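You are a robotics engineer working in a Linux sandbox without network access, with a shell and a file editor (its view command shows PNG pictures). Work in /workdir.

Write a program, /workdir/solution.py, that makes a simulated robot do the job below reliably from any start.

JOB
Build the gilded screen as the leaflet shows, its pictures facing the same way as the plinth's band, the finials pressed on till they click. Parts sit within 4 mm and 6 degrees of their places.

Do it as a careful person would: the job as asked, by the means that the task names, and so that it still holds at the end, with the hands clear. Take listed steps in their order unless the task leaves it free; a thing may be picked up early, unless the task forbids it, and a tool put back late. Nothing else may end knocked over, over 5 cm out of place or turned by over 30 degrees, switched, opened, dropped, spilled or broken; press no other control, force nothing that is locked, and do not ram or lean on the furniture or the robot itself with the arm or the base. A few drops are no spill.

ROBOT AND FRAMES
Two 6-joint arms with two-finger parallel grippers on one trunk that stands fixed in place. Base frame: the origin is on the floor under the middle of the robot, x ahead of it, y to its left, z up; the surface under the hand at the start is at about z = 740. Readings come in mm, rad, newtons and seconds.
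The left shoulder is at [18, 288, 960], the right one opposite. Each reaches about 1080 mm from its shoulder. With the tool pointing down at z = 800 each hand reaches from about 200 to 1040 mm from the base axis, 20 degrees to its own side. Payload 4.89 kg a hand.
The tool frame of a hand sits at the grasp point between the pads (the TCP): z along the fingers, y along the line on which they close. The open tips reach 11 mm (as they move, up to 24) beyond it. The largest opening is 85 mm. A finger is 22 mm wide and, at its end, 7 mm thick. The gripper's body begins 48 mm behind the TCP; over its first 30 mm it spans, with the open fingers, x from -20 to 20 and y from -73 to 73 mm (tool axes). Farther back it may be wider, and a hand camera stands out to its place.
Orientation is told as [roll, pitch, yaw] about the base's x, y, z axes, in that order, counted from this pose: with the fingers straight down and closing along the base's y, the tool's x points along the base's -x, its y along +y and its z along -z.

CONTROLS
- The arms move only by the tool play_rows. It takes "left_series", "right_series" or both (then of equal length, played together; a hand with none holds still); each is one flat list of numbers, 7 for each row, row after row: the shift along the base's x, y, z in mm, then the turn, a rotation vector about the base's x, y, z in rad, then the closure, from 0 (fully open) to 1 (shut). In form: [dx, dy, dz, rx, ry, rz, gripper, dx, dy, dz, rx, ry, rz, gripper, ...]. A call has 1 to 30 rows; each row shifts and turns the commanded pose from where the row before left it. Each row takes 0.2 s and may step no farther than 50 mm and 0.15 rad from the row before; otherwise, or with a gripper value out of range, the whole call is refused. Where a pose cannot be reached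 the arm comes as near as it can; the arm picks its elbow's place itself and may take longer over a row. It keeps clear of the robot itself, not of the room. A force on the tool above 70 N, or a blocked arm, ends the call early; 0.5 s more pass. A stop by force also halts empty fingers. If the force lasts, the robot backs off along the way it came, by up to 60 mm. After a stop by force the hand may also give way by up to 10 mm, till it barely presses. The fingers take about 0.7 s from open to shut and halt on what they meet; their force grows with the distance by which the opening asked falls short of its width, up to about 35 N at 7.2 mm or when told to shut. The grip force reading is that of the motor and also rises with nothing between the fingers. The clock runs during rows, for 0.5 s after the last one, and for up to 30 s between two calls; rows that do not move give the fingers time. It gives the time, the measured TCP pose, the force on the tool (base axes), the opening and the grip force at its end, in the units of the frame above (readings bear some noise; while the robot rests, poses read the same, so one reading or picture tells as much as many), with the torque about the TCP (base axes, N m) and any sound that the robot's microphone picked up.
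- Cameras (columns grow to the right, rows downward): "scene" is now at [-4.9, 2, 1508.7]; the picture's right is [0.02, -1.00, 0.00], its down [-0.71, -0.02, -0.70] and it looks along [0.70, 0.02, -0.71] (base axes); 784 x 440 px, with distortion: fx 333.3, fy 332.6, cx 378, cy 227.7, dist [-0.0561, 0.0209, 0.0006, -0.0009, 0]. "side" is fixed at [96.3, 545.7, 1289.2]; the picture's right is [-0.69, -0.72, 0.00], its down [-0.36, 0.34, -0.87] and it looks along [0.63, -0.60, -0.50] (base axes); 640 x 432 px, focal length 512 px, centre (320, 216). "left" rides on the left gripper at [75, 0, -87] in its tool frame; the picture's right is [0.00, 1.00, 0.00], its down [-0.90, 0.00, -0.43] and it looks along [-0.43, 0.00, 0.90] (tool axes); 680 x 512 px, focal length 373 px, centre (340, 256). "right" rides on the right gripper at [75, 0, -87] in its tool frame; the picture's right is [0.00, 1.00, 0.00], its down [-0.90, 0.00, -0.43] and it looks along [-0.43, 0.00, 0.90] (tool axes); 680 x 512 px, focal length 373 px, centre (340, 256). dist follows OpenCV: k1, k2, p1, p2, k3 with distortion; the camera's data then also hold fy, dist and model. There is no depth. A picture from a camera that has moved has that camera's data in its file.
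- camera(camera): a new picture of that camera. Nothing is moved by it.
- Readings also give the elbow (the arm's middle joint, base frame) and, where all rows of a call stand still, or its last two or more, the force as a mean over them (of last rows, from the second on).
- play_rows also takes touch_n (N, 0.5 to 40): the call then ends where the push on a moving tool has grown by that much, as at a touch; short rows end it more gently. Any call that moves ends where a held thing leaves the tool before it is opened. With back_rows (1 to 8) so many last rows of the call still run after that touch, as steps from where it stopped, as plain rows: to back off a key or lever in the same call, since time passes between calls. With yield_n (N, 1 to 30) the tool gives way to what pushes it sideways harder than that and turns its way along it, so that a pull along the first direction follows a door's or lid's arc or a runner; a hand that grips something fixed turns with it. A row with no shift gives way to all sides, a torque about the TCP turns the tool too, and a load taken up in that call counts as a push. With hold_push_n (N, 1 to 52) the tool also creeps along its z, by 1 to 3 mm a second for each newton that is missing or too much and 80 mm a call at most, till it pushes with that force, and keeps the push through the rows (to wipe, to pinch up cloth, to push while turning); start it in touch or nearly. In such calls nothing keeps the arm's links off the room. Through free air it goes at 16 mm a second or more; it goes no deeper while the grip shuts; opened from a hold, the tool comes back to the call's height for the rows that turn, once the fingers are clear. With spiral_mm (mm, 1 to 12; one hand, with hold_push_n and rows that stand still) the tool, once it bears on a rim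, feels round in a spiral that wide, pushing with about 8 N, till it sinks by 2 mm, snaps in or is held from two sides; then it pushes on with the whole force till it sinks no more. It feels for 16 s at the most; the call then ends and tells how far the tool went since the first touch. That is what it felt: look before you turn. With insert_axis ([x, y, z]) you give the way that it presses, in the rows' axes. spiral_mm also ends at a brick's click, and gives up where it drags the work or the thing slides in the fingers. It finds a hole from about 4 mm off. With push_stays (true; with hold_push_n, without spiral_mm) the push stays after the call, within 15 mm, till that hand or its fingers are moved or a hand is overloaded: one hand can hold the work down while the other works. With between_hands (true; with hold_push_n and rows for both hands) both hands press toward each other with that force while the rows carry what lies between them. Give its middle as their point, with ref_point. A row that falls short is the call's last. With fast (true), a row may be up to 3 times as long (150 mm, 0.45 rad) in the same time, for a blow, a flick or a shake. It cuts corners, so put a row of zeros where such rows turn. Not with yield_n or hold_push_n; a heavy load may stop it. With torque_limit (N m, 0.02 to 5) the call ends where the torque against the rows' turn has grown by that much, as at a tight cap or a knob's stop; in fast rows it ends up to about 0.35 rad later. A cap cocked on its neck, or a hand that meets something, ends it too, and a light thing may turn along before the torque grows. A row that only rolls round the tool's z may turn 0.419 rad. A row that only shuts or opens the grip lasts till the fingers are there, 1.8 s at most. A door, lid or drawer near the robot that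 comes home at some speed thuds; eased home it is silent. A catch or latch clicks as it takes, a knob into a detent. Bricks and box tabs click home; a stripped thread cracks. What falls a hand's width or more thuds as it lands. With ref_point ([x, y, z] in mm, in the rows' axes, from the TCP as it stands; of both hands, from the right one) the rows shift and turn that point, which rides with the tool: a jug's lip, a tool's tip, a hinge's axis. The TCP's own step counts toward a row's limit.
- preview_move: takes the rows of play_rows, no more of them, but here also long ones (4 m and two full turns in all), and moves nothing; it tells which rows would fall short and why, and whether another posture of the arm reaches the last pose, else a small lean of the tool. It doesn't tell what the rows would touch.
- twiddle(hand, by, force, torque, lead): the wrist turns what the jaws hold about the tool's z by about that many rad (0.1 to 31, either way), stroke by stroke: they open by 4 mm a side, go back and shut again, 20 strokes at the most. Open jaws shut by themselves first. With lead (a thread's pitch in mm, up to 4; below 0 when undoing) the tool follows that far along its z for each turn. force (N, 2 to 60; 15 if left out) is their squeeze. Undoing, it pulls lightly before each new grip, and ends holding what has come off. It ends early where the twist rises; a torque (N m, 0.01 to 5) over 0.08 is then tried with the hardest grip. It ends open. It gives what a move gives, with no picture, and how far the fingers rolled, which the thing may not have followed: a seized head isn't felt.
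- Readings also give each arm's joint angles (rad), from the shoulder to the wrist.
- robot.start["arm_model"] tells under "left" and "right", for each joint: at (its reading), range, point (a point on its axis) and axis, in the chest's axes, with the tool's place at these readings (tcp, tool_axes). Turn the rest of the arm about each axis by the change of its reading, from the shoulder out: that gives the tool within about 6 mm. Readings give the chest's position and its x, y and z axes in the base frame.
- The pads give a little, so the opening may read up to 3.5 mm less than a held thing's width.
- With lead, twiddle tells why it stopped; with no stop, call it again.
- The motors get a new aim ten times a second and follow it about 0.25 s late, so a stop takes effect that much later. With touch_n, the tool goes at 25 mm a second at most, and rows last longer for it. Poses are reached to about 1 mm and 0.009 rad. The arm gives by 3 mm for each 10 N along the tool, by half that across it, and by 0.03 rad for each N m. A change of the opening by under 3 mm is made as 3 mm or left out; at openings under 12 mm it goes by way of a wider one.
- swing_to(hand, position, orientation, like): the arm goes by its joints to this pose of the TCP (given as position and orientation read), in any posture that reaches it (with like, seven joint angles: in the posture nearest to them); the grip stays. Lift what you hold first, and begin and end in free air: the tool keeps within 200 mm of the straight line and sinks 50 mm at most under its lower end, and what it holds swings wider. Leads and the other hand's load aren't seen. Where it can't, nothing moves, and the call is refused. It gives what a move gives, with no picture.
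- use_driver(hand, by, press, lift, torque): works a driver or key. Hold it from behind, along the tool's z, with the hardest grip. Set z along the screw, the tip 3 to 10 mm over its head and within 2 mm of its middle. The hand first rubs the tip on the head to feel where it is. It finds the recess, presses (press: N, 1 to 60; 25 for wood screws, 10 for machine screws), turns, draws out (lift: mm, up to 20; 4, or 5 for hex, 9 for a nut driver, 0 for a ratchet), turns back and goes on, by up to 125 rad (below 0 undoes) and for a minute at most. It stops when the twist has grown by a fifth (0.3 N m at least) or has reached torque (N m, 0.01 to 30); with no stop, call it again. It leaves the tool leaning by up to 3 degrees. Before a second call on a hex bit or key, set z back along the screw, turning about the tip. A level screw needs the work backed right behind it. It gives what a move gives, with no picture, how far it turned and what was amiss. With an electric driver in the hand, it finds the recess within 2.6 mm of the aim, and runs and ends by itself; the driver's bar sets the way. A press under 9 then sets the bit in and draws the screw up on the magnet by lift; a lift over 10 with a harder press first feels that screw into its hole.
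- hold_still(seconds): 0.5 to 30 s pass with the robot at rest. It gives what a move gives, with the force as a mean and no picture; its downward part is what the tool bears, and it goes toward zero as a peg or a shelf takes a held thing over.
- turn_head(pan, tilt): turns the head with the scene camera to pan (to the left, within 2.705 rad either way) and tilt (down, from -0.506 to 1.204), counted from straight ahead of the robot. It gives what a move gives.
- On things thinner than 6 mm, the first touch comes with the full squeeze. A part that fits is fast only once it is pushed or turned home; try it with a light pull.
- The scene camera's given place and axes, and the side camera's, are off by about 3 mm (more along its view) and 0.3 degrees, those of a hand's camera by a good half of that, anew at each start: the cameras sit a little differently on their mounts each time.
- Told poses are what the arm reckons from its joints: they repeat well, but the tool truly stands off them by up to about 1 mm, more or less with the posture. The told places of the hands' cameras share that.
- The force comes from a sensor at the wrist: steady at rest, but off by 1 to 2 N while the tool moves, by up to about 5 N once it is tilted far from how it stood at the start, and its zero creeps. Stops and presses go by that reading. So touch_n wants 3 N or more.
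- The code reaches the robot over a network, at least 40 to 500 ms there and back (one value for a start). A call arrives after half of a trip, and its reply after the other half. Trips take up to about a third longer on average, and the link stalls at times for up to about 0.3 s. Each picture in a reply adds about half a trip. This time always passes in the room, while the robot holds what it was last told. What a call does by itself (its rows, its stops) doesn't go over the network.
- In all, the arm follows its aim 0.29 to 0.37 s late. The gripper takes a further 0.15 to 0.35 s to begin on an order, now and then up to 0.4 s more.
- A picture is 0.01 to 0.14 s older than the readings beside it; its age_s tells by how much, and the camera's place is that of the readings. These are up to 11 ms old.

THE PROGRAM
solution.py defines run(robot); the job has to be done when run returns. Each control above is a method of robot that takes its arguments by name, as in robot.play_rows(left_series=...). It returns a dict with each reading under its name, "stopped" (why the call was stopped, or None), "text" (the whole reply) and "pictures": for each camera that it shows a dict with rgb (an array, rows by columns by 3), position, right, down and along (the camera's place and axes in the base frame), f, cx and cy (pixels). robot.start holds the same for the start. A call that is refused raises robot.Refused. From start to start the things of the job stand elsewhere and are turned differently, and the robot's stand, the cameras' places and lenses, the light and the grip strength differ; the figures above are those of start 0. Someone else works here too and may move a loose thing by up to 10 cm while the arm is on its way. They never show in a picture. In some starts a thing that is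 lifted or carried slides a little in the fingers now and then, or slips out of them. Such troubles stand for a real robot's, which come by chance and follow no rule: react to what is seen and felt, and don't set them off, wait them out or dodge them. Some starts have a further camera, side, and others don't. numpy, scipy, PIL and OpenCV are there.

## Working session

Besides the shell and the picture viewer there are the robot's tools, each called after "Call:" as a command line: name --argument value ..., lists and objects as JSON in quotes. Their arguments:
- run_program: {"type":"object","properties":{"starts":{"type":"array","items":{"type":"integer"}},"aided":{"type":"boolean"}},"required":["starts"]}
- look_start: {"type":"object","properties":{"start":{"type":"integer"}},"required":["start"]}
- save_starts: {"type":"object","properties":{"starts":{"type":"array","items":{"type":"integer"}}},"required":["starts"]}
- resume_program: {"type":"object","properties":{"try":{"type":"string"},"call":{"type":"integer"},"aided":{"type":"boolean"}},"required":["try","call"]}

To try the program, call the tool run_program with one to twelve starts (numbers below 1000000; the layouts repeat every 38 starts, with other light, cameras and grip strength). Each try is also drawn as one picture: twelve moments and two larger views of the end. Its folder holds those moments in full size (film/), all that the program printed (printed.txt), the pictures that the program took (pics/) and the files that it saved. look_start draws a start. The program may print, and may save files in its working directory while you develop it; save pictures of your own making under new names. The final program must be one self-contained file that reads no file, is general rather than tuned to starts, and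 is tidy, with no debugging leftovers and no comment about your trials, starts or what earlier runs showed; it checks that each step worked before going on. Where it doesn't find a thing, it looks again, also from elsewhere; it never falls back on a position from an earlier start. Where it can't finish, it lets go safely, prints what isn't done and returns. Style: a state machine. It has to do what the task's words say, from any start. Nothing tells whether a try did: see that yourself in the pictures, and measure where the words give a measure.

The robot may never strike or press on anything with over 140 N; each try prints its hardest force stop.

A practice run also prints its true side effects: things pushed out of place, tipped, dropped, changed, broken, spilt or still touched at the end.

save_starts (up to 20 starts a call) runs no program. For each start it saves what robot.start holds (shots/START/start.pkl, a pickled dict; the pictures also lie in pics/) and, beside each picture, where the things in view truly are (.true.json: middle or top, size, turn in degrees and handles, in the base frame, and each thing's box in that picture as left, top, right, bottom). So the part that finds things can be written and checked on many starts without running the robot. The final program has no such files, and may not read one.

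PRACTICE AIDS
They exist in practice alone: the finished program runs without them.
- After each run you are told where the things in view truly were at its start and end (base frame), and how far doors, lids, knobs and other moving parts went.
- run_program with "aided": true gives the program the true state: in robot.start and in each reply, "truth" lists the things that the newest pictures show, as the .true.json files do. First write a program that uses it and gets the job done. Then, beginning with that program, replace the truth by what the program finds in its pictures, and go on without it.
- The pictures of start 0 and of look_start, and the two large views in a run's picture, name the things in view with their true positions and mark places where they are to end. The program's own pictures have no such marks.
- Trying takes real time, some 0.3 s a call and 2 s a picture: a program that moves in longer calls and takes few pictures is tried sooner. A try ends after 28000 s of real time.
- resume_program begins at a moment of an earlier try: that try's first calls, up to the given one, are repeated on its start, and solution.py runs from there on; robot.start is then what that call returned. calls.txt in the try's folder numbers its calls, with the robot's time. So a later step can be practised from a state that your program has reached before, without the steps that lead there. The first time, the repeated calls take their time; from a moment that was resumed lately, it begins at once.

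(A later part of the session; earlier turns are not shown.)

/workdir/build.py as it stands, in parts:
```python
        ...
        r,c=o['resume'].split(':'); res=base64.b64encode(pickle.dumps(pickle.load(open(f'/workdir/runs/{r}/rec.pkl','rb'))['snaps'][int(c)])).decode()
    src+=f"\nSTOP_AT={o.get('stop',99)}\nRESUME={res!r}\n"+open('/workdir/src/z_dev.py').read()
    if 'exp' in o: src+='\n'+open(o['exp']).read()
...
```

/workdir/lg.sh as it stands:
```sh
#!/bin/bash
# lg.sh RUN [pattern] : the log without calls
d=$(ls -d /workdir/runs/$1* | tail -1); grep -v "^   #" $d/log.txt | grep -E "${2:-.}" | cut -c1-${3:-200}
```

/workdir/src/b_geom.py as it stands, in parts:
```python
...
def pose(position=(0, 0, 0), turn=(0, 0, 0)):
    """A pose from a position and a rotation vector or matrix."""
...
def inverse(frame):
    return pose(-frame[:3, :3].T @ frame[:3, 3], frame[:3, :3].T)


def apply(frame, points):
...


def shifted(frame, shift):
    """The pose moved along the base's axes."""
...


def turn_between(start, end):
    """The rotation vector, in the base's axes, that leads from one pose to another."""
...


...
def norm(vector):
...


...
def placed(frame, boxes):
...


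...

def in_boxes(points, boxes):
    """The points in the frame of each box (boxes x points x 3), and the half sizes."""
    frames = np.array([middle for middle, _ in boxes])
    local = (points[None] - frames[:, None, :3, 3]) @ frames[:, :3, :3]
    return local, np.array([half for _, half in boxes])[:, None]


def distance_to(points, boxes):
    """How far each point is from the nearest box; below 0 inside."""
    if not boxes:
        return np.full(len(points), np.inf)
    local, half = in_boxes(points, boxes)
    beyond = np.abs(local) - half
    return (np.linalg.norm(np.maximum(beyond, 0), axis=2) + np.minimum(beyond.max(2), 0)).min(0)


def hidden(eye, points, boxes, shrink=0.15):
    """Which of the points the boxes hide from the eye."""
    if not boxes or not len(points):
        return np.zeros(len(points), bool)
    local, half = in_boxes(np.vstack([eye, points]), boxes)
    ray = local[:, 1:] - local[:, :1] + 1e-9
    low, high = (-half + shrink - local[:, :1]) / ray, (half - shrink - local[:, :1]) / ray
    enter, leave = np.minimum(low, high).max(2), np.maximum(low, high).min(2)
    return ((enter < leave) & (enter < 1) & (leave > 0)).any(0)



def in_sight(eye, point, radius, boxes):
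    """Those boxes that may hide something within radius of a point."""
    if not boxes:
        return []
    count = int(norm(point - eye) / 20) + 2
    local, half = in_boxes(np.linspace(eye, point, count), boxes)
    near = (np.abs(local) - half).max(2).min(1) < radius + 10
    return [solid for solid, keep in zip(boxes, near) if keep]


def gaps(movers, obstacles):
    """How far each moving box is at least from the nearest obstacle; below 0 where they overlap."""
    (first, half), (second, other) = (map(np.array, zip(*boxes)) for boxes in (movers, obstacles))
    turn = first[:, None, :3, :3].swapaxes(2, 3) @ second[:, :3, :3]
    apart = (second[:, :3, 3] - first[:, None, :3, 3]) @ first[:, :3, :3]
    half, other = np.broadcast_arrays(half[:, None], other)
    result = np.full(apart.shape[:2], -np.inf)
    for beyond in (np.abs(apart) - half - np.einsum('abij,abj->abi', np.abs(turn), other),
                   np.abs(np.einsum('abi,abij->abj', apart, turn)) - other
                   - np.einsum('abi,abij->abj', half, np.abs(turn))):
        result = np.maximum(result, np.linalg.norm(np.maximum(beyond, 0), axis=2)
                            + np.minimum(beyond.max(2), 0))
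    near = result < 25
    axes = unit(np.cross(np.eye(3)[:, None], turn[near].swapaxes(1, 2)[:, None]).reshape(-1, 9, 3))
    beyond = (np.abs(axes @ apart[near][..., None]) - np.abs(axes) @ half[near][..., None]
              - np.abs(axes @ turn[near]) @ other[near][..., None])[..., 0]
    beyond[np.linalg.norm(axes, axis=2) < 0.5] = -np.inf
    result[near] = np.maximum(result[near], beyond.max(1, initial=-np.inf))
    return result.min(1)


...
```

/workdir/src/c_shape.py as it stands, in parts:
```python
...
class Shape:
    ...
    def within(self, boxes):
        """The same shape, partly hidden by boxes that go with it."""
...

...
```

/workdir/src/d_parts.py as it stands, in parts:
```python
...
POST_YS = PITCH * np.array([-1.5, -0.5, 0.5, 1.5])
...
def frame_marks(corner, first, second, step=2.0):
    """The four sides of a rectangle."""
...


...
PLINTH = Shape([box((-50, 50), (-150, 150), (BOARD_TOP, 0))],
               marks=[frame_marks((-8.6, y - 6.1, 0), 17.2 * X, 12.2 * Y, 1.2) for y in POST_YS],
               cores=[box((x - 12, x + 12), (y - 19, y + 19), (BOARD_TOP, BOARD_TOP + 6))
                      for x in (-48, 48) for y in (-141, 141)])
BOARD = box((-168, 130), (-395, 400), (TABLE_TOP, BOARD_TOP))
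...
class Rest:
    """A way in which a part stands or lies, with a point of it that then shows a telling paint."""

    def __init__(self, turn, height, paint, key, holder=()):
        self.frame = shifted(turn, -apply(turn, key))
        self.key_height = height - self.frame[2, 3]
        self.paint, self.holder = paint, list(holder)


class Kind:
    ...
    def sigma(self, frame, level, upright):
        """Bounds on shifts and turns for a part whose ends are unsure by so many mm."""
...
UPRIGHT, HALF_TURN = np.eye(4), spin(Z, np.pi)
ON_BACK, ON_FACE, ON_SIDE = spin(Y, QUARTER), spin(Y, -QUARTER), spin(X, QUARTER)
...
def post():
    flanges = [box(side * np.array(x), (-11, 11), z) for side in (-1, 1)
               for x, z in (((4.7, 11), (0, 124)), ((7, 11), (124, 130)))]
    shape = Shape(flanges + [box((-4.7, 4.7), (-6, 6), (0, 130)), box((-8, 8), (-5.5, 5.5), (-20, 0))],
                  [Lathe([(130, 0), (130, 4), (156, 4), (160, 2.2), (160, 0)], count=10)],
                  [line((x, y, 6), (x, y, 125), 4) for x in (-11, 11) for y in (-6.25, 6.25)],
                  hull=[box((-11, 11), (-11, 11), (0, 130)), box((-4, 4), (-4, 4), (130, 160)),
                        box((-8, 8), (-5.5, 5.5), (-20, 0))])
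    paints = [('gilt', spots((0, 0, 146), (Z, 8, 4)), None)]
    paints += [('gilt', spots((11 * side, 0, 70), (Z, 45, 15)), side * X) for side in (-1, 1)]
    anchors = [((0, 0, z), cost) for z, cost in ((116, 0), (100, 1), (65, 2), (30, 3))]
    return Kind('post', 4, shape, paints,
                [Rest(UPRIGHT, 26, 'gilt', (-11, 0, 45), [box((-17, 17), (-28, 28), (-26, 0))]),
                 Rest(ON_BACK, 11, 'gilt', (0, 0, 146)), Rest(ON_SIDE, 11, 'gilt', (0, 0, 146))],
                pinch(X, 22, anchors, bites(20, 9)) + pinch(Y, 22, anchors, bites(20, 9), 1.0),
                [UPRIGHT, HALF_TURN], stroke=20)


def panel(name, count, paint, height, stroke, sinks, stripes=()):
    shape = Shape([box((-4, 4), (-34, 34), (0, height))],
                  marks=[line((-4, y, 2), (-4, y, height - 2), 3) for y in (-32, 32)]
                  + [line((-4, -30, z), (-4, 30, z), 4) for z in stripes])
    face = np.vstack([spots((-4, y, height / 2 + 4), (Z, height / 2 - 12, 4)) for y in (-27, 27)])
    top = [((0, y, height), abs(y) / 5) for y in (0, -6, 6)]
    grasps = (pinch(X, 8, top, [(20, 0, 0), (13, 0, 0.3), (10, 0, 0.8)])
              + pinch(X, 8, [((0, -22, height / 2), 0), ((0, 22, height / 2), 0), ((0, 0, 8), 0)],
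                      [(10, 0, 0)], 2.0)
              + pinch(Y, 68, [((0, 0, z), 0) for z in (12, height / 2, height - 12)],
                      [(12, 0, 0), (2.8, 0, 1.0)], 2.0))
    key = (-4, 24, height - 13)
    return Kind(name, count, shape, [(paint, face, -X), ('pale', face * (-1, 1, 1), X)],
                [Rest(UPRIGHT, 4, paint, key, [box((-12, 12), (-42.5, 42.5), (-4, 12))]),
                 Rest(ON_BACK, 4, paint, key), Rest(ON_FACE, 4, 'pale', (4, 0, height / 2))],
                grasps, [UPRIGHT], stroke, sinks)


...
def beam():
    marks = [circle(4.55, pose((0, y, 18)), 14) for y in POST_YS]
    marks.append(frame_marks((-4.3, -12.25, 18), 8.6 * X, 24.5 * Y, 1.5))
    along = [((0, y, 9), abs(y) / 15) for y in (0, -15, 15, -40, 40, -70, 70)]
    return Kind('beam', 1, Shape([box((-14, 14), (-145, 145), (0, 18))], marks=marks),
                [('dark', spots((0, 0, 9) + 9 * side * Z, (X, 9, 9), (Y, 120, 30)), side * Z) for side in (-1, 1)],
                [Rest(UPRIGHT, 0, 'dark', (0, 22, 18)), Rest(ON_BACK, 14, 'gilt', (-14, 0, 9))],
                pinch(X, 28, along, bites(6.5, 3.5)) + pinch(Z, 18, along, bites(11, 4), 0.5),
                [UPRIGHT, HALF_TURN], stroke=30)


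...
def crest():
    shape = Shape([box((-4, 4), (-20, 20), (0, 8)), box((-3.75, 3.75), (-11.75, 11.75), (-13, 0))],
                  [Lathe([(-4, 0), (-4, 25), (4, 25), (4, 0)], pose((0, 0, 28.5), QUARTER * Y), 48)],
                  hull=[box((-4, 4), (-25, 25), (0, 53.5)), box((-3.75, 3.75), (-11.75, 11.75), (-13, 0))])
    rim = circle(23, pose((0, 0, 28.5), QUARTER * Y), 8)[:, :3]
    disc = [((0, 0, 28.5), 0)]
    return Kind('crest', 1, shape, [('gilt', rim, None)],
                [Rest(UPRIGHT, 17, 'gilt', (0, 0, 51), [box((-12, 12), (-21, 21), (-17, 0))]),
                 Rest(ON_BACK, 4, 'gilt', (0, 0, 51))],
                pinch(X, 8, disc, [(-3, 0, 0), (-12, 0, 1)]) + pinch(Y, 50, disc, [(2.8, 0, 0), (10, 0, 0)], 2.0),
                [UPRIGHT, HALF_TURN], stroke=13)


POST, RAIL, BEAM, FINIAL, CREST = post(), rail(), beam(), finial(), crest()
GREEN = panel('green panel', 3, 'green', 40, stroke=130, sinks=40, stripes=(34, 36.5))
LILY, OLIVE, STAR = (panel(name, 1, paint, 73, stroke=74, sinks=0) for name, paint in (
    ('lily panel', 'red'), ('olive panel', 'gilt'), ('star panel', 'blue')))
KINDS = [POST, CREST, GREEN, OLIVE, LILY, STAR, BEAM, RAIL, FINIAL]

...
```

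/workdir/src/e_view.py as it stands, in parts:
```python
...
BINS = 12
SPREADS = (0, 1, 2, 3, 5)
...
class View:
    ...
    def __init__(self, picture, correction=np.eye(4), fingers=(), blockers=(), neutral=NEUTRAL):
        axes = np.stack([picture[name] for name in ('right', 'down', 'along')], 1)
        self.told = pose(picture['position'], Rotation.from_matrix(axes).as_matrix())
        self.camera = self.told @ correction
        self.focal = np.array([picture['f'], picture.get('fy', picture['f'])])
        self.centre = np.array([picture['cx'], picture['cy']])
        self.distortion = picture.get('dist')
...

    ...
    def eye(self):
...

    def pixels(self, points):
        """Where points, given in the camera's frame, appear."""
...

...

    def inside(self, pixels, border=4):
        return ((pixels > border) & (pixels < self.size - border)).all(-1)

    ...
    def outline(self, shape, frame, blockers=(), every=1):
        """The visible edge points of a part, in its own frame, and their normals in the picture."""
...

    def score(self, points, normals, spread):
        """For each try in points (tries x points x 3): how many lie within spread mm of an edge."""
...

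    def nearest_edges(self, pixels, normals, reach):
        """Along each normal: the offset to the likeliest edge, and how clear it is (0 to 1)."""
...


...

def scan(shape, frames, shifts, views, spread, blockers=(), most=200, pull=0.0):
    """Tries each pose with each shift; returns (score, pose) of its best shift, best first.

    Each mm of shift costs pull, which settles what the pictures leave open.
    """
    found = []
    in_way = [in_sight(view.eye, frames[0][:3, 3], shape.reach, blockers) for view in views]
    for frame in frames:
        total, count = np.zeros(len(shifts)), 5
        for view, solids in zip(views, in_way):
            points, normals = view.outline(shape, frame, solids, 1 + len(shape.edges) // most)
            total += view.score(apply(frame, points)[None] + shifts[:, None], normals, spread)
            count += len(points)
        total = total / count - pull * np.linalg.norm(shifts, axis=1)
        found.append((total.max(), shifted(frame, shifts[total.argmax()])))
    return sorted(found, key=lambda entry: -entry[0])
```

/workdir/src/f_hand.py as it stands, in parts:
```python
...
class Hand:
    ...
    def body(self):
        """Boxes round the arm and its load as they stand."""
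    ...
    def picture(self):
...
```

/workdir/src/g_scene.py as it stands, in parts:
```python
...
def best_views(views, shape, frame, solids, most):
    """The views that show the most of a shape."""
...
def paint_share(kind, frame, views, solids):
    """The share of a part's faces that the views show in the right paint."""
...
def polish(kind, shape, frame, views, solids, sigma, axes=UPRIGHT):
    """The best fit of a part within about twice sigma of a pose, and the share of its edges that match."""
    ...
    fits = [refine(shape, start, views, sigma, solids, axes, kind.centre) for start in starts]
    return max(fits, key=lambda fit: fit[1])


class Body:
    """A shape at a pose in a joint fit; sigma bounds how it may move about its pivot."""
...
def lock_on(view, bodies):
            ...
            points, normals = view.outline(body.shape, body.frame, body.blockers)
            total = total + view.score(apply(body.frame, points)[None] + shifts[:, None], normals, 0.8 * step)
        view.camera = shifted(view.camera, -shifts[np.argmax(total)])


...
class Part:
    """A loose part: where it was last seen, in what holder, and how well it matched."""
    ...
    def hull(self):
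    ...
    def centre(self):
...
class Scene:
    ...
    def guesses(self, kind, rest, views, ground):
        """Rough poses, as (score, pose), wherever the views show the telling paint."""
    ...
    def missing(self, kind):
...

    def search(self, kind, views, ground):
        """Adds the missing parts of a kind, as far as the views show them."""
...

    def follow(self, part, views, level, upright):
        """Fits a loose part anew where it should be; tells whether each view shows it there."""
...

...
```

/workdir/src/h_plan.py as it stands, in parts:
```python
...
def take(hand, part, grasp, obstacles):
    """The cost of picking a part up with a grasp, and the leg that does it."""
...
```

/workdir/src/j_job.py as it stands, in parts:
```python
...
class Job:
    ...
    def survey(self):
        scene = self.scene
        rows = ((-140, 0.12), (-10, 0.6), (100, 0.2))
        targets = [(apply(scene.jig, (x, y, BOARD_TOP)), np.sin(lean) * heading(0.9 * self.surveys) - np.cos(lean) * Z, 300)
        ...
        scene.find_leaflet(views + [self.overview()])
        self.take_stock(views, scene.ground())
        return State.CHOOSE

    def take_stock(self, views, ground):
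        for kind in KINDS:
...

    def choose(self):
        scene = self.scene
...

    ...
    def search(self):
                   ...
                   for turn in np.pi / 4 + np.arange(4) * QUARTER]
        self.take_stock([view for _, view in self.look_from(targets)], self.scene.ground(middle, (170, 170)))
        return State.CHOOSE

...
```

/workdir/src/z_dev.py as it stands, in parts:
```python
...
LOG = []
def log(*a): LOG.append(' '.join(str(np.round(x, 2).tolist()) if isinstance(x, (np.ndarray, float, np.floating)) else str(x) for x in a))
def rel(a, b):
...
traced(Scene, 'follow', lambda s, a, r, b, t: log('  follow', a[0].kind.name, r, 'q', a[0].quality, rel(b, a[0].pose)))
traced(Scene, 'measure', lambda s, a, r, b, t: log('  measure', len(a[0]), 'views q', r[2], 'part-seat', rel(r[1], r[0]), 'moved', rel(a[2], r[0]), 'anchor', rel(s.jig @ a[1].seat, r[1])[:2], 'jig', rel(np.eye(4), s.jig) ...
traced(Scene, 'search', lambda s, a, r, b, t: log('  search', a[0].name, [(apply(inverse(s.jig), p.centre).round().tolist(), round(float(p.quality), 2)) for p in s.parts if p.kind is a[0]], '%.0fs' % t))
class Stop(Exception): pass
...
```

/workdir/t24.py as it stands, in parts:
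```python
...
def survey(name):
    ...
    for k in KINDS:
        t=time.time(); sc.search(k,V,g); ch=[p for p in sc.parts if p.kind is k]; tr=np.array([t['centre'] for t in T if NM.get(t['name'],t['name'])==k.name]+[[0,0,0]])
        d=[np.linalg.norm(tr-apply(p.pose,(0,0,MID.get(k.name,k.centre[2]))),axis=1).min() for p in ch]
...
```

View /workdir/v/a.png

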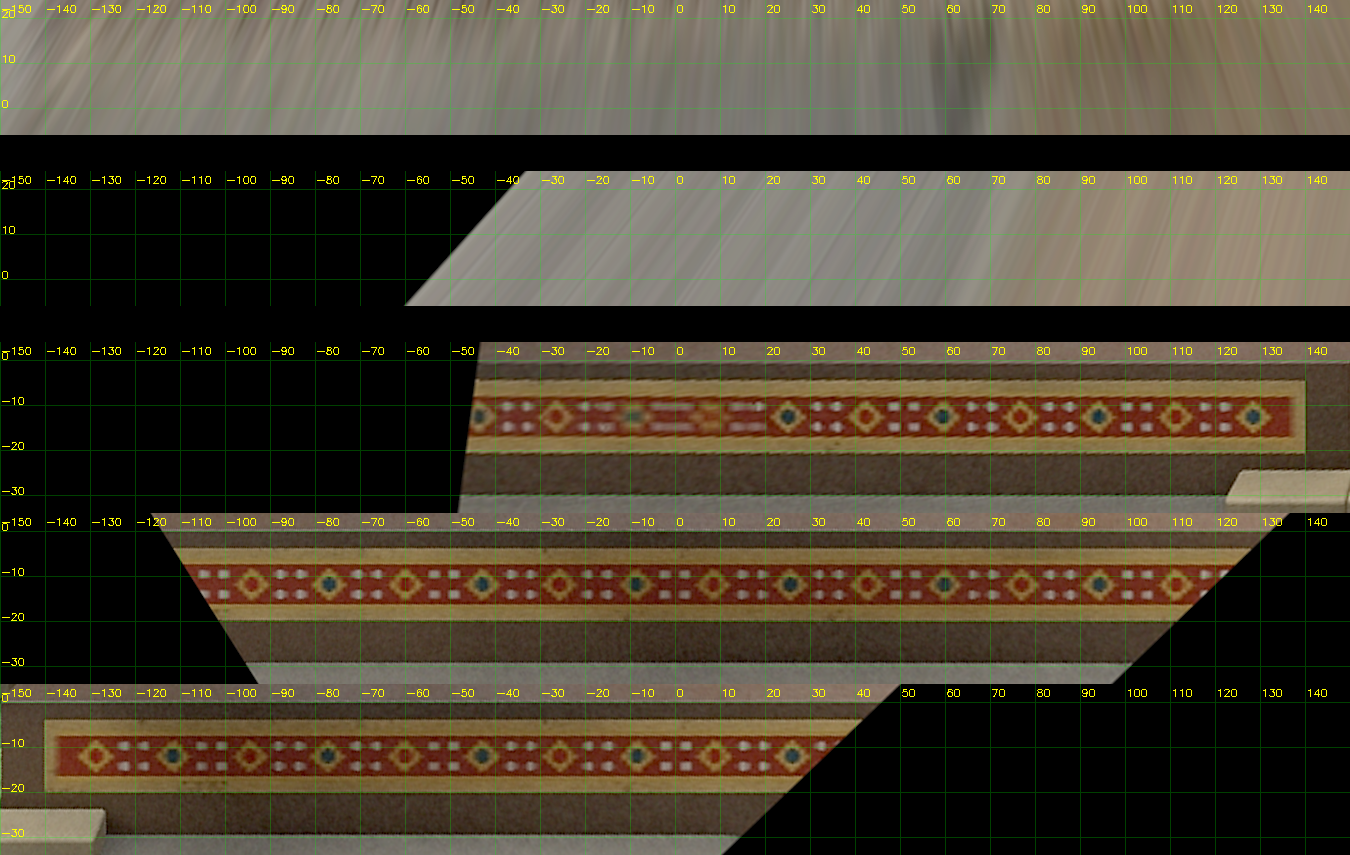

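```bash
cd /workdir && python - <<'E'
p='src/b_geom.py'; s=open(p).read()
a=s.index('def in_boxes('); b=s.index('def gaps(')
s=s[:a]+'''def in_boxes(points, boxes):
    """The points in the frame of each box (3 x boxes x points), and the half sizes."""
    frames, half = map(np.array, zip(*boxes))
    local = frames[:, :3, :3].swapaxes(1, 2) @ (points.T - frames[:, :3, 3:])
    return np.ascontiguousarray(local.swapaxes(0, 1)), half.T[..., None]


def distance_to(points, boxes):
    """How far each point is from the nearest box; below 0 inside."""
    if not boxes:
        return np.full(len(points), np.inf)
    local, half = in_boxes(points, boxes)
    beyond = np.abs(local) - half
    return (np.linalg.norm(np.maximum(beyond, 0), axis=0) + np.minimum(beyond.max(0), 0)).min(0)


def hidden(eye, points, boxes, shrink=0.15):
    """Which of the points the boxes hide from the eye."""
    if not boxes or not len(points):
        return np.zeros(len(points), bool)
    local, half = in_boxes(np.vstack([eye, points]), boxes)
    pace = 1 / (local[..., 1:] - local[..., :1] + 1e-9)
    middle, depth = -local[..., :1] * pace, (half - shrink) * np.abs(pace)
    enter, leave = (middle - depth).max(0), (middle + depth).min(0)
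    return (np.maximum(enter, 0) < np.minimum(leave, 1)).any(0)


def in_sight(eye, point, radius, boxes):
    """Those boxes that may hide something within radius of a point."""
    if not boxes:
        return []
    local, half = in_boxes(np.linspace(eye, point, int(norm(point - eye) / 20) + 2), boxes)
    near = (np.abs(local) - half).max(0).min(1) < radius + 10
    return [solid for solid, keep in zip(boxes, near) if keep]


'''+s[b:]
s=s.replace('''    return pose(-frame[:3, :3].T @ frame[:3, 3], frame[:3, :3].T)''','''    return np.linalg.inv(frame)''')
open(p,'w').write(s)

p='src/e_view.py'; s=open(p).read()
a=s.index('    def pixels(self'); b=s.index('    def inside(')
s=s[:a]+'''    def lens(self, right, down, along):
        """The column and row at which a point appears, from its place in the camera's frame."""
        scale = 1 / np.maximum(along, 1)
        if self.distortion is not None:
            square = np.minimum((right ** 2 + down ** 2) * scale ** 2, 4)
            scale = scale * (1 + self.distortion[0] * square + self.distortion[1] * square ** 2)
        return right * scale * self.focal[0] + self.centre[0], down * scale * self.focal[1] + self.centre[1]

    def pixels(self, points):
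        return np.stack(self.lens(*points.T), 1)

    def project(self, points):
        return self.pixels(apply(inverse(self.camera), points))

'''+s[b:]
s=s.replace("self.focal = np.array([picture['f'], picture.get('fy', picture['f'])])","self.focal = np.float32([picture['f'], picture.get('fy', picture['f'])])")
s=s.replace("self.centre = np.array([picture['cx'], picture['cy']])","self.centre = np.float32([picture['cx'], picture['cy']])")
a=s.index('    def score(self'); b=s.index('    def nearest_edges')
s=s[:a]+'''    def score(self, points, normals, shifts, spread):
        """For each shift of some edge points: how many of them lie within spread mm of an edge."""
        if not len(points):
            return np.zeros(len(shifts))
        local = np.float32(apply(inverse(self.camera), points).T)
        pixels = spread * self.focal[0] / local[2].mean()
        strength = self.strength(min(SPREADS, key=lambda size: abs(size - pixels)))
        bins = np.round(np.arctan2(normals[:, 1], normals[:, 0]) * BINS / np.pi).astype(np.int32) % BINS
        seen = self.lens(*(local[:, None] + np.float32(shifts @ self.camera[:3, :3]).T[..., None]))
        width, height = self.size.tolist()
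        columns, rows = (np.clip(place, 0, size - 1).astype(np.int32) for place, size in zip(seen, (width, height)))
        return strength.take((bins * height + rows) * width + columns).sum(1)

'''+s[b:]
a=s.index('def scan(')
s=s[:a]+'''def scan(shape, frames, shifts, views, spread, blockers=(), most=200, pull=0.0):
    """Tries each pose with each shift; returns (score, pose) of its best shift, best first.

    Each mm of shift costs pull, which settles what the pictures leave open.
    """
    found, traced = [], None
    in_way = [in_sight(view.eye, frames[0][:3, 3], shape.reach, blockers) for view in views]
    for frame in frames:
        if traced is None or np.abs(frame - traced)[:3, :3].max() > 0.17:
            traced, outlines = frame, [view.outline(shape, frame, solids, 1 + len(shape.edges) // most)
                                       for view, solids in zip(views, in_way)]
        total = sum(view.score(apply(frame, points), normals, shifts, spread)
                    for view, (points, normals) in zip(views, outlines))
        total = total / (5 + sum(len(points) for points, _ in outlines)) - pull * np.linalg.norm(shifts, axis=1)
        found.append((total.max(), shifted(frame, shifts[total.argmax()])))
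    return sorted(found, key=lambda entry: -entry[0])
'''
open(p,'w').write(s)

p='src/g_scene.py'; s=open(p).read()
s=s.replace("view.score(apply(body.frame, points)[None] + shifts[:, None], normals, 0.8 * step)","view.score(apply(body.frame, points), normals, shifts, 0.8 * step)")
s=s.replace('''    return max(fits, key=lambda fit: fit[1])


class Body''','''    return max(fits, key=lambda fit: fit[1] - 0.4 * norm(turn_between(frame, fit[0])[:2]))


class Body''')
a=s.index('    def search(self'); b=s.index('    def follow(')
s=s[:a]+'''    def search(self, kind, rests, views, ground):
        """Adds the missing parts of a kind, as far as the views show them resting in one of these ways."""
        wanted, solids, fits = self.missing(kind), self.solids(), []
        for rest in rests:
            shape, tried = kind.shape.within(rest.holder), []
            for score, frame in self.guesses(kind, rest, views, ground):
                if score < 0.45 or len(tried) > 3 + 3 * wanted:
                    break
                guess, near = Part(kind, frame), best_views(views, shape, frame, solids, 4)
                if (sum(norm(guess.centre - other) < 12 for other in tried) < 2
                        and gaps(guess.hull[:1], solids).min() > -8
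                        and not paint_share(kind, frame, near, solids) < 0.5):
                    tried.append(guess.centre)
                    frame, quality = polish(kind, shape, frame, near, solids, kind.sigma(frame, 2.5, 2))
                    if quality > 0.42 and not paint_share(kind, frame, near, solids) < 0.6:
                        fits.append(Part(kind, frame, rest.holder, quality))
        for part in sorted(fits, key=lambda part: -part.quality):
            if self.missing(kind) and gaps(part.hull[:1], self.solids()).min() > -3.5:
                self.parts.append(part)
                self.holders += placed(part.pose, part.holder)

    def take_stock(self, views, ground):
        """Looks for all missing parts, first as they usually rest and then as they may have fallen."""
        for fallen, kind in itertools.product((False, True), KINDS):
            if self.missing(kind):
                self.search(kind, [rest for rest in kind.rests if rest.fallen == fallen], views, ground)

'''+s[b:]
open(p,'w').write(s)

p='src/d_parts.py'; s=open(p).read()
s=s.replace("def __init__(self, turn, height, paint, key, holder=()):","def __init__(self, turn, height, paint, key, holder=(), fallen=False):")
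s=s.replace("self.paint, self.holder = paint, list(holder)","self.paint, self.holder, self.fallen = paint, list(holder), fallen")
s=s.replace("Rest(ON_BACK, 11, 'gilt', (0, 0, 146)), Rest(ON_SIDE, 11, 'gilt', (0, 0, 146))]","*(Rest(turn, 11, 'gilt', (0, 0, 146), fallen=True) for turn in (ON_BACK, ON_SIDE))]")
s=s.replace("Rest(ON_BACK, 4, paint, key), Rest(ON_FACE, 4, 'pale', (4, 0, height / 2))]","Rest(ON_BACK, 4, paint, key, fallen=True),\n                 Rest(ON_FACE, 4, 'pale', (4, 0, height / 2), fallen=True)]")
s=s.replace("Rest(ON_BACK, 14, 'gilt', (-14, 0, 9))","Rest(ON_BACK, 14, 'gilt', (-14, 0, 9), fallen=True)")
s=s.replace("Rest(ON_BACK, 4, 'gilt', (0, 0, 51))","Rest(ON_BACK, 4, 'gilt', (0, 0, 51), fallen=True)")
s=s.replace("KINDS = [POST, CREST, GREEN, OLIVE, LILY, STAR, BEAM, RAIL, FINIAL]","KINDS = [POST, GREEN, LILY, STAR, OLIVE, CREST, BEAM, RAIL, FINIAL]")
s=s.replace("""for y in POST_YS],
               cores""","""for y in POST_YS]
               + [frame_marks((-50, -140, -20), 280 * Y, 16 * Z, 8)],
               cores""")
open(p,'w').write(s)

p='src/j_job.py'; s=open(p).read()
a=s.index('    def take_stock('); b=s.index('    def choose(')
s=s[:a]+s[b:]
s=s.replace("self.take_stock(views","scene.take_stock(views").replace("self.take_stock([","self.scene.take_stock([")
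s=s.replace("rows = ((-140, 0.12), (-10, 0.6), (100, 0.2))","rows = ((-140, 0.37), (-10, 0.6), (100, 0.15))")
open(p,'w').write(s)
s=open('t24.py').read()
s=s.replace("sc.search(k,V,g)","sc.search(k,[x for x in k.rests if not x.fallen],V,g)")
open('t24.py','w').write(s)
E
OMP_NUM_THREADS=1 python t24.py prof 009 | cut -c1-200 | head -18
```

```text
0 n15: po q59 d1.8 7s| gr q72 d2.4 2s| li q62 d2.7 1s| st q68 d2.7 1s| ol q65 d2.1 3s| cr q56 d1.3 4s| be q76 d1.9 5s| ra q59 d2.0 10s| fi q67 d1.3 4s|
Mon Dec 28 08:51:50 2026    v/prof

         21098608 function calls (21098074 primitive calls) in 37.829 seconds

   Ordered by: internal time
   List reduced from 446 to 12 due to restriction <12>

   ncalls  tottime  percall  cumtime  percall filename:lineno(function)
    63981    4.304    0.000   12.511    0.000 /workdir/src/e_view.py:126(score)
   661033    3.622    0.000    3.622    0.000 {method 'reduce' of 'numpy.ufunc' objects}
    84737    2.585    0.000    5.951    0.000 /workdir/src/b_geom.py:79(hidden)
   230149    2.340    0.000    2.340    0.000 /workdir/src/e_view.py:67(lens)
    79023    2.112    0.000    2.314    0.000 /workdir/src/b_geom.py:63(in_boxes)
   440632    1.776    0.000    1.852    0.000 /workdir/src/b_geom.py:25(apply)
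    48253    1.054    0.000    7.755    0.000 /workdir/src/e_view.py:84(sees)
```

```bash
cd /workdir && ./lg.sh 009 CHOOSE && python - <<'E'
s=open('src/z_dev.py').read()
s=s.replace("[(apply(inverse(s.jig), p.centre).round().tolist()","a[1][0].fallen if a[1] else '', [(apply(inverse(s.jig), p.centre).round().tolist()")
s=s.replace("def log(*a): LOG.append(' '.join(str(np.round(x, 2).tolist())","def log(*a): LOG.append(' '.join(str(np.round(x, 1 if np.ndim(x) else 2).tolist()).replace(', ', ' ')")
s=s.replace("log('  measure', len(a[0]), 'views q', r[2], 'part-seat', rel(r[1], r[0]),","log('  measure', len(a[0]), 'q', r[2], 'off', min((rel(r[1] @ w, r[0]) * np.r_[np.diag(w)[:3], np.diag(w)[:3]].round() for w in (a[1].kind.twins if a[1].kind is not FINIAL else [UPRIGHT])), key=lambda d: np.abs(d[3:]).sum()) if a[1].kind is not FINIAL else np.r_[r[0][:3, 3] - r[1][:3, 3], np.degrees(r[0][:2, 2])],")
open('src/z_dev.py','w').write(s)
E
N=$(./lg.sh 009 CHOOSE | tail -1 | cut -d' ' -f3); echo $N; python build.py dev stop=19 resume=009_start0:$N
```

```text
CHOOSE call 36 t 53.0 real 140
CHOOSE call 58 t 126.8 real 230
CHOOSE call 85 t 178.8 real 315
CHOOSE call 112 t 229.3 real 390
CHOOSE call 139 t 284.5 real 475
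139
```

Call:
resume_program --try "009_start0" --call 139

```text
start 0: the program ran to its end; ended at 981 s after 348 calls; force stops 0; side effects: none; picture: runs/010_start0/film.png
truly, at the start (base frame, mm): grooved post middle [794.0, 315.0, 848.0], turned -90.0 degrees; grooved post middle [794.0, 260.0, 848.0], turned -90.0 degrees; grooved post middle [794.0, 205.0, 848.0], turned -90.0 degrees; grooved post middle [794.0, 150.0, 848.0], turned -90.0 degrees; short green panel middle [754.0, -390.0, 776.0], turned -90.0 degrees; gilded rail middle [657.0, 160.0, 760.0], turned -162.0 degrees; short green panel middle [699.0, -290.0, 776.0], turned -90.0 degrees; gilded rail middle [659.0, 238.0, 760.0], turned 178.0 degrees; short green panel middle [699.0, -390.0, 776.0], turned -90.0 degrees; gilded rail middle [728.0, 163.0, 760.0], turned -87.0 degrees; lily panel middle [809.0, -390.0, 792.0], turned -90.0 degrees; olive panel middle [754.0, -290.0, 792.0], turned -90.0 degrees; star panel middle [809.0, -290.0, 792.0], turned -90.0 degrees; top beam middle [568.0, -164.0, 761.0], turned -97.0 degrees; sun crest middle [639.0, -390.0, 789.0], turned -90.0 degrees; acorn finial middle [558.0, 330.0, 763.0], turned 111.0 degrees
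truly, at the end (base frame, mm): grooved post middle [715.0, -4.0, 852.0], turned -90.0 degrees; grooved post middle [714.0, 78.0, 852.0], turned 90.0 degrees; grooved post middle [715.0, -86.0, 852.0], turned -90.0 degrees; grooved post middle [715.0, -168.0, 852.0], turned 91.0 degrees; short green panel middle [715.0, -127.0, 802.0], turned -90.0 degrees; gilded rail middle [714.0, -46.0, 830.0], turned 90.0 degrees; short green panel middle [714.0, 37.0, 802.0], turned -90.0 degrees; gilded rail middle [715.0, -127.0, 830.0], turned 90.0 degrees; short green panel middle [714.0, -45.0, 802.0], turned -90.0 degrees; gilded rail middle [715.0, 37.0, 830.0], turned -90.0 degrees; lily panel middle [714.0, 37.0, 874.0], turned -90.0 degrees; olive panel middle [715.0, -46.0, 874.0], turned -90.0 degrees; star panel middle [810.0, -290.0, 792.0], turned -90.0 degrees; top beam middle [569.0, -164.0, 761.0], turned -97.0 degrees; sun crest middle [640.0, -390.0, 789.0], turned -90.0 degrees; acorn finial middle [563.0, 331.0, 762.0], turned 34.0 degrees
built 12 calls 348 t 980 real 919 INS:oliv
```

```bash
cd /workdir && ./lg.sh 010 "plan|measure|TROUBLE|Error|File|follow|search" 130
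```

```text
  plan green panel 82.0 cost 3.93 sink 34 from [-13.0 -247.4 -5.4] [('right', 8, 30, [0.0, 0.0, 51.1], [0.0, 0.0, -1.0])]
  follow green panel True q 0.73 [-0.2 0.8 1.3 0.1 -0.5 -0.2]
  follow green panel True q 0.73 [0.3 0.0 0.3 -0.0 -1.2 0.0]
  measure 2 q 0.71 off [-0.8 1.3 140.1 -0.4 0.5 -0.3] moved [0.6 0.9 -0.3 -0.3 0.4 -0.3] anchor [-0.0 0.2] jig [714.5 -44.5 783.0 
  measure 2 q 0.69 off [0.1 -0.4 134.3 -0.0 -0.5 -0.4] moved [0.0 -0.5 0.4 -0.2 -0.1 -0.2] anchor [0.0 0.2] jig [714.3 -44.6 783.5
  measure 2 q 0.49 off [-1.1 -0.6 0.3 -0.1 0.3 0.0] moved [-1.0 -0.3 -1.6 -0.1 0.3 -0.1] anchor [0.3 0.2] jig [713.9 -44.4 781.6 -
  plan green panel 0.0 cost 4.16 sink 34 from [-11.4 -347.0 -4.7] [('right', 8, 30, [0.0, 0.0, 51.1], [0.0, 0.0, -1.0])]
  follow green panel True q 0.76 [2.8 0.5 0.3 0.2 -5.7 -0.3]
  follow green panel True q 0.68 [-0.3 0.3 -0.2 0.5 1.2 0.6]
  measure 2 q 0.72 off [0.0 1.4 141.5 0.3 0.6 -0.1] moved [0.4 2.0 -0.3 0.2 0.8 -0.0] anchor [-0.7 0.0] jig [715.4 -44.1 781.9 -0.
  measure 2 q 0.7 off [-0.3 -0.0 134.4 -0.5 -0.8 -0.2] moved [-0.0 -0.4 1.0 -0.2 -0.4 -0.2] anchor [-0.3 0.2] jig [715.1 -44.4 782
  measure 2 q 0.47 off [-0.3 -0.6 0.1 0.1 -0.1 0.2] moved [-0.1 -0.9 -0.8 0.1 -0.1 0.2] anchor [0.1 0.1] jig [714.9 -44.6 782.1 -0
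  plan green panel -82.0 cost 4.76 sink 34 from [42.3 -346.8 -5.5] [('right', 8, 30, [0.0, 0.0, 51.1], [0.0, 0.0, -1.0])]
  follow green panel True q 0.72 [-1.1 0.2 -0.3 0.3 0.8 -0.0]
  follow green panel True q 0.69 [-1.7 -0.0 0.3 0.2 1.7 0.2]
  measure 2 q 0.73 off [0.4 1.6 142.9 -0.1 -0.2 -0.1] moved [-0.2 -0.6 -0.8 -0.3 -0.3 -0.3] anchor [0.1 -0.1] jig [714.0 -46.5 780
  measure 2 q 0.73 off [0.0 -0.0 133.3 0.4 0.3 -0.8] moved [0.2 0.4 0.1 0.0 -0.1 -0.3] anchor [-0.1 -0.2] jig [714.2 -46.2 781.3 -
  measure 2 q 0.6 off [0.8 -1.5 -0.3 -1.4 -0.6 -0.4] moved [1.4 -1.5 0.1 -1.4 -0.6 -0.4] anchor [0.0 -0.2] jig [714.8 -46.2 781.7 
  plan rail -82.0 cost 3.12 sink 16 from [-56.6 283.4 -21.4] [('left', 18, 40, [0.0, 0.0, 29.6], [0.0, 0.0, -1.0])]
  follow rail True q 0.68 [1.2 -0.5 0.2 -0.6 1.8 0.1]
  follow rail True q 0.53 [-1.5 0.1 0.6 0.1 0.3 0.3]
  measure 2 q 0.64 off [0.9 -2.5 101.7 0.2 0.4 -0.2] moved [0.9 3.0 -0.4 -0.2 -0.2 -0.2] anchor [-0.2 -0.4] jig [712.9 -46.9 781.7
  measure 2 q 0.62 off [0.2 0.1 93.7 0.2 1.0 -1.0] moved [-0.2 -0.2 0.2 0.1 -0.0 -0.7] anchor [-0.2 -0.3] jig [713.0 -46.6 782.0 0
  measure 2 q 0.65 off [1.3 -0.2 -0.4 0.1 -1.4 -0.0] moved [-1.7 0.8 -0.5 -0.1 1.4 -0.0] anchor [-0.1 -0.3] jig [713.1 -47.2 781.9
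  plan rail 0.0 cost 3.31 sink 16 from [-55.5 205.8 -21.5] [('left', 18, 40, [0.0, 0.0, 29.6], [0.0, 0.0, -1.0])]
  follow rail True q 0.65 [2.1 0.5 -3.2 -1.1 -3.6 0.4]
  follow rail True q 0.49 [0.2 -0.4 -0.7 -0.2 -0.9 0.1]
  measure 2 q 0.67 off [-0.9 -2.2 105.7 1.7 0.1 0.3] moved [-1.4 1.7 3.6 1.8 0.3 0.4] anchor [-0.4 -0.2] jig [713.1 -43.3 782.3 0.
  measure 2 q 0.7 off [0.2 0.5 93.4 -0.3 0.6 -0.2] moved [0.2 0.3 -0.8 0.0 0.5 -0.0] anchor [-0.5 -0.3] jig [713.2 -43.3 781.6 0.1
  measure 2 q 0.69 off [0.5 1.3 -0.4 -0.2 -1.6 -0.1] moved [0.6 1.4 -0.3 -0.2 -1.6 -0.0] anchor [-0.2 -0.2] jig [713.0 -43.3 781.7
  plan rail 82.0 cost 3.1 sink 16 from [16.3 205.6 -21.8] [('left', 18, 40, [0.0, 0.0, 29.6], [0.0, 0.0, -1.0])]
  follow rail True q 0.66 [0.7 -0.8 1.4 -0.0 -3.5 0.1]
  follow rail True q 0.55 [0.7 0.1 1.3 0.1 3.1 -0.2]
  measure 2 q 0.67 off [-0.4 0.7 100.2 -0.2 0.7 0.6] moved [0.8 2.0 -2.3 -0.0 -0.6 0.6] anchor [0.2 0.2] jig [712.8 -47.0 782.0 0.
  measure 2 q 0.66 off [-0.5 -0.5 93.8 0.6 0.3 0.0] moved [0.1 0.5 -0.1 -0.2 -0.7 -0.1] anchor [0.1 0.3] jig [712.9 -47.1 781.9 0.
  measure 2 q 0.68 off [0.6 -0.0 -0.7 -0.1 -0.2 0.1] moved [-0.6 -0.2 -0.4 0.1 0.2 -0.0] anchor [0.2 0.2] jig [712.7 -46.8 782.1 0
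  plan lily panel 82.0 cost 1.22 sink 0 from [97.9 -345.1 11.8] [('right', 8, 30, [0.0, -1.1, 77.0], [0.0, 0.26, -0.97])]
  follow lily panel True q 0.71 [1.1 2.6 -0.5 0.3 -0.2 -0.8]
  follow lily panel True q 0.7 [-1.3 0.0 0.2 -0.0 0.9 -0.4]
  measure 2 q 0.72 off [-2.4 -3.4 85.6 -0.1 0.3 0.1] moved [0.6 -0.8 0.9 -0.2 0.1 -0.1] anchor [0.1 -0.0] jig [715.3 -44.3 783.5 0
  measure 2 q 0.67 off [-0.2 0.5 77.9 0.3 -0.3 0.0] moved [-0.2 0.6 -0.7 -0.0 0.1 -0.1] anchor [0.2 -0.1] jig [715.2 -44.1 782.6 -
  measure 2 q 0.63 off [-0.4 -2.8 -0.7 -0.0 0.1 0.2] moved [-0.3 -2.6 -0.9 -0.0 0.1 0.2] anchor [0.5 0.0] jig [715.0 -44.0 782.4 -
  plan star panel -82.0 cost 1.22 sink 0 from [95.8 -247.3 11.7] [('right', 8, 30, [0.0, -1.1, 77.0], [0.0, 0.26, -0.97])]
  follow star panel False q 0.61 [0.0 0.0 0.0 -0.0 -0.0 -0.0]
  search star panel False [] 1s
  search olive panel False [] 1s
  search star panel True [] 1s
  search olive panel True [] 1s
  search star panel False [] 0s
  search olive panel False [([42.0, -244.0, 11.0], 0.69)] 2s
  search star panel True [] 2s
  plan olive panel 0.0 cost 1.22 sink 0 from [41.9 -244.5 11.4] [('right', 8, 30, [0.0, -1.1, 77.0], [0.0, 0.26, -0.97])]
  follow olive panel True q 0.79 [-0.4 1.5 0.6 0.5 -0.7 -0.6]
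  follow olive panel True q 0.76 [-0.6 0.1 -0.1 0.1 0.7 0.1]
  measure 2 q 0.68 off [0.4 -2.1 86.6 -0.2 0.6 -0.5] moved [0.7 0.5 0.6 -0.2 0.4 -0.2] anchor [0.2 -0.0] jig [715.4 -44.0 782.2 -0
  measure 2 q 0.7 off [-0.0 -0.1 78.8 -0.0 -0.0 0.1] moved [-0.5 -0.2 1.4 -0.0 -0.0 0.1] anchor [0.2 -0.1] jig [715.1 -43.9 782.1 
  TROUBLE the olive panel stuck on its way down
  measure 2 q 0.82 off [-0.6 2.7 0.1 0.1 0.6 0.4] moved [-1.0 1.9 -2.6 0.2 0.6 0.3] anchor [-0.1 0.0] jig [715.1 -44.5 782.1 -0.0]
  measure 2 q 0.68 off [1.2 -2.7 77.7 0.4 -0.3 -0.6] moved [1.7 -2.1 0.4 -0.2 -0.9 -0.5] anchor [0.4 0.0] jig [715.3 -44.0 782.6 -
  measure 2 q 0.69 off [-0.3 0.3 78.7 -0.6 -0.1 0.1] moved [-0.2 0.4 0.5 0.1 0.3 0.2] anchor [0.4 -0.0] jig [715.3 -44.0 782.1 -0.
  measure 2 q 0.79 off [1.7 -0.6 0.3 -0.5 -1.4 -0.8] moved [1.5 -0.5 0.4 -0.5 -1.4 -0.9] anchor [0.2 0.1] jig [715.3 -44.1 782.2 -
  search star panel False [] 1s
  search star panel True [] 2s
```

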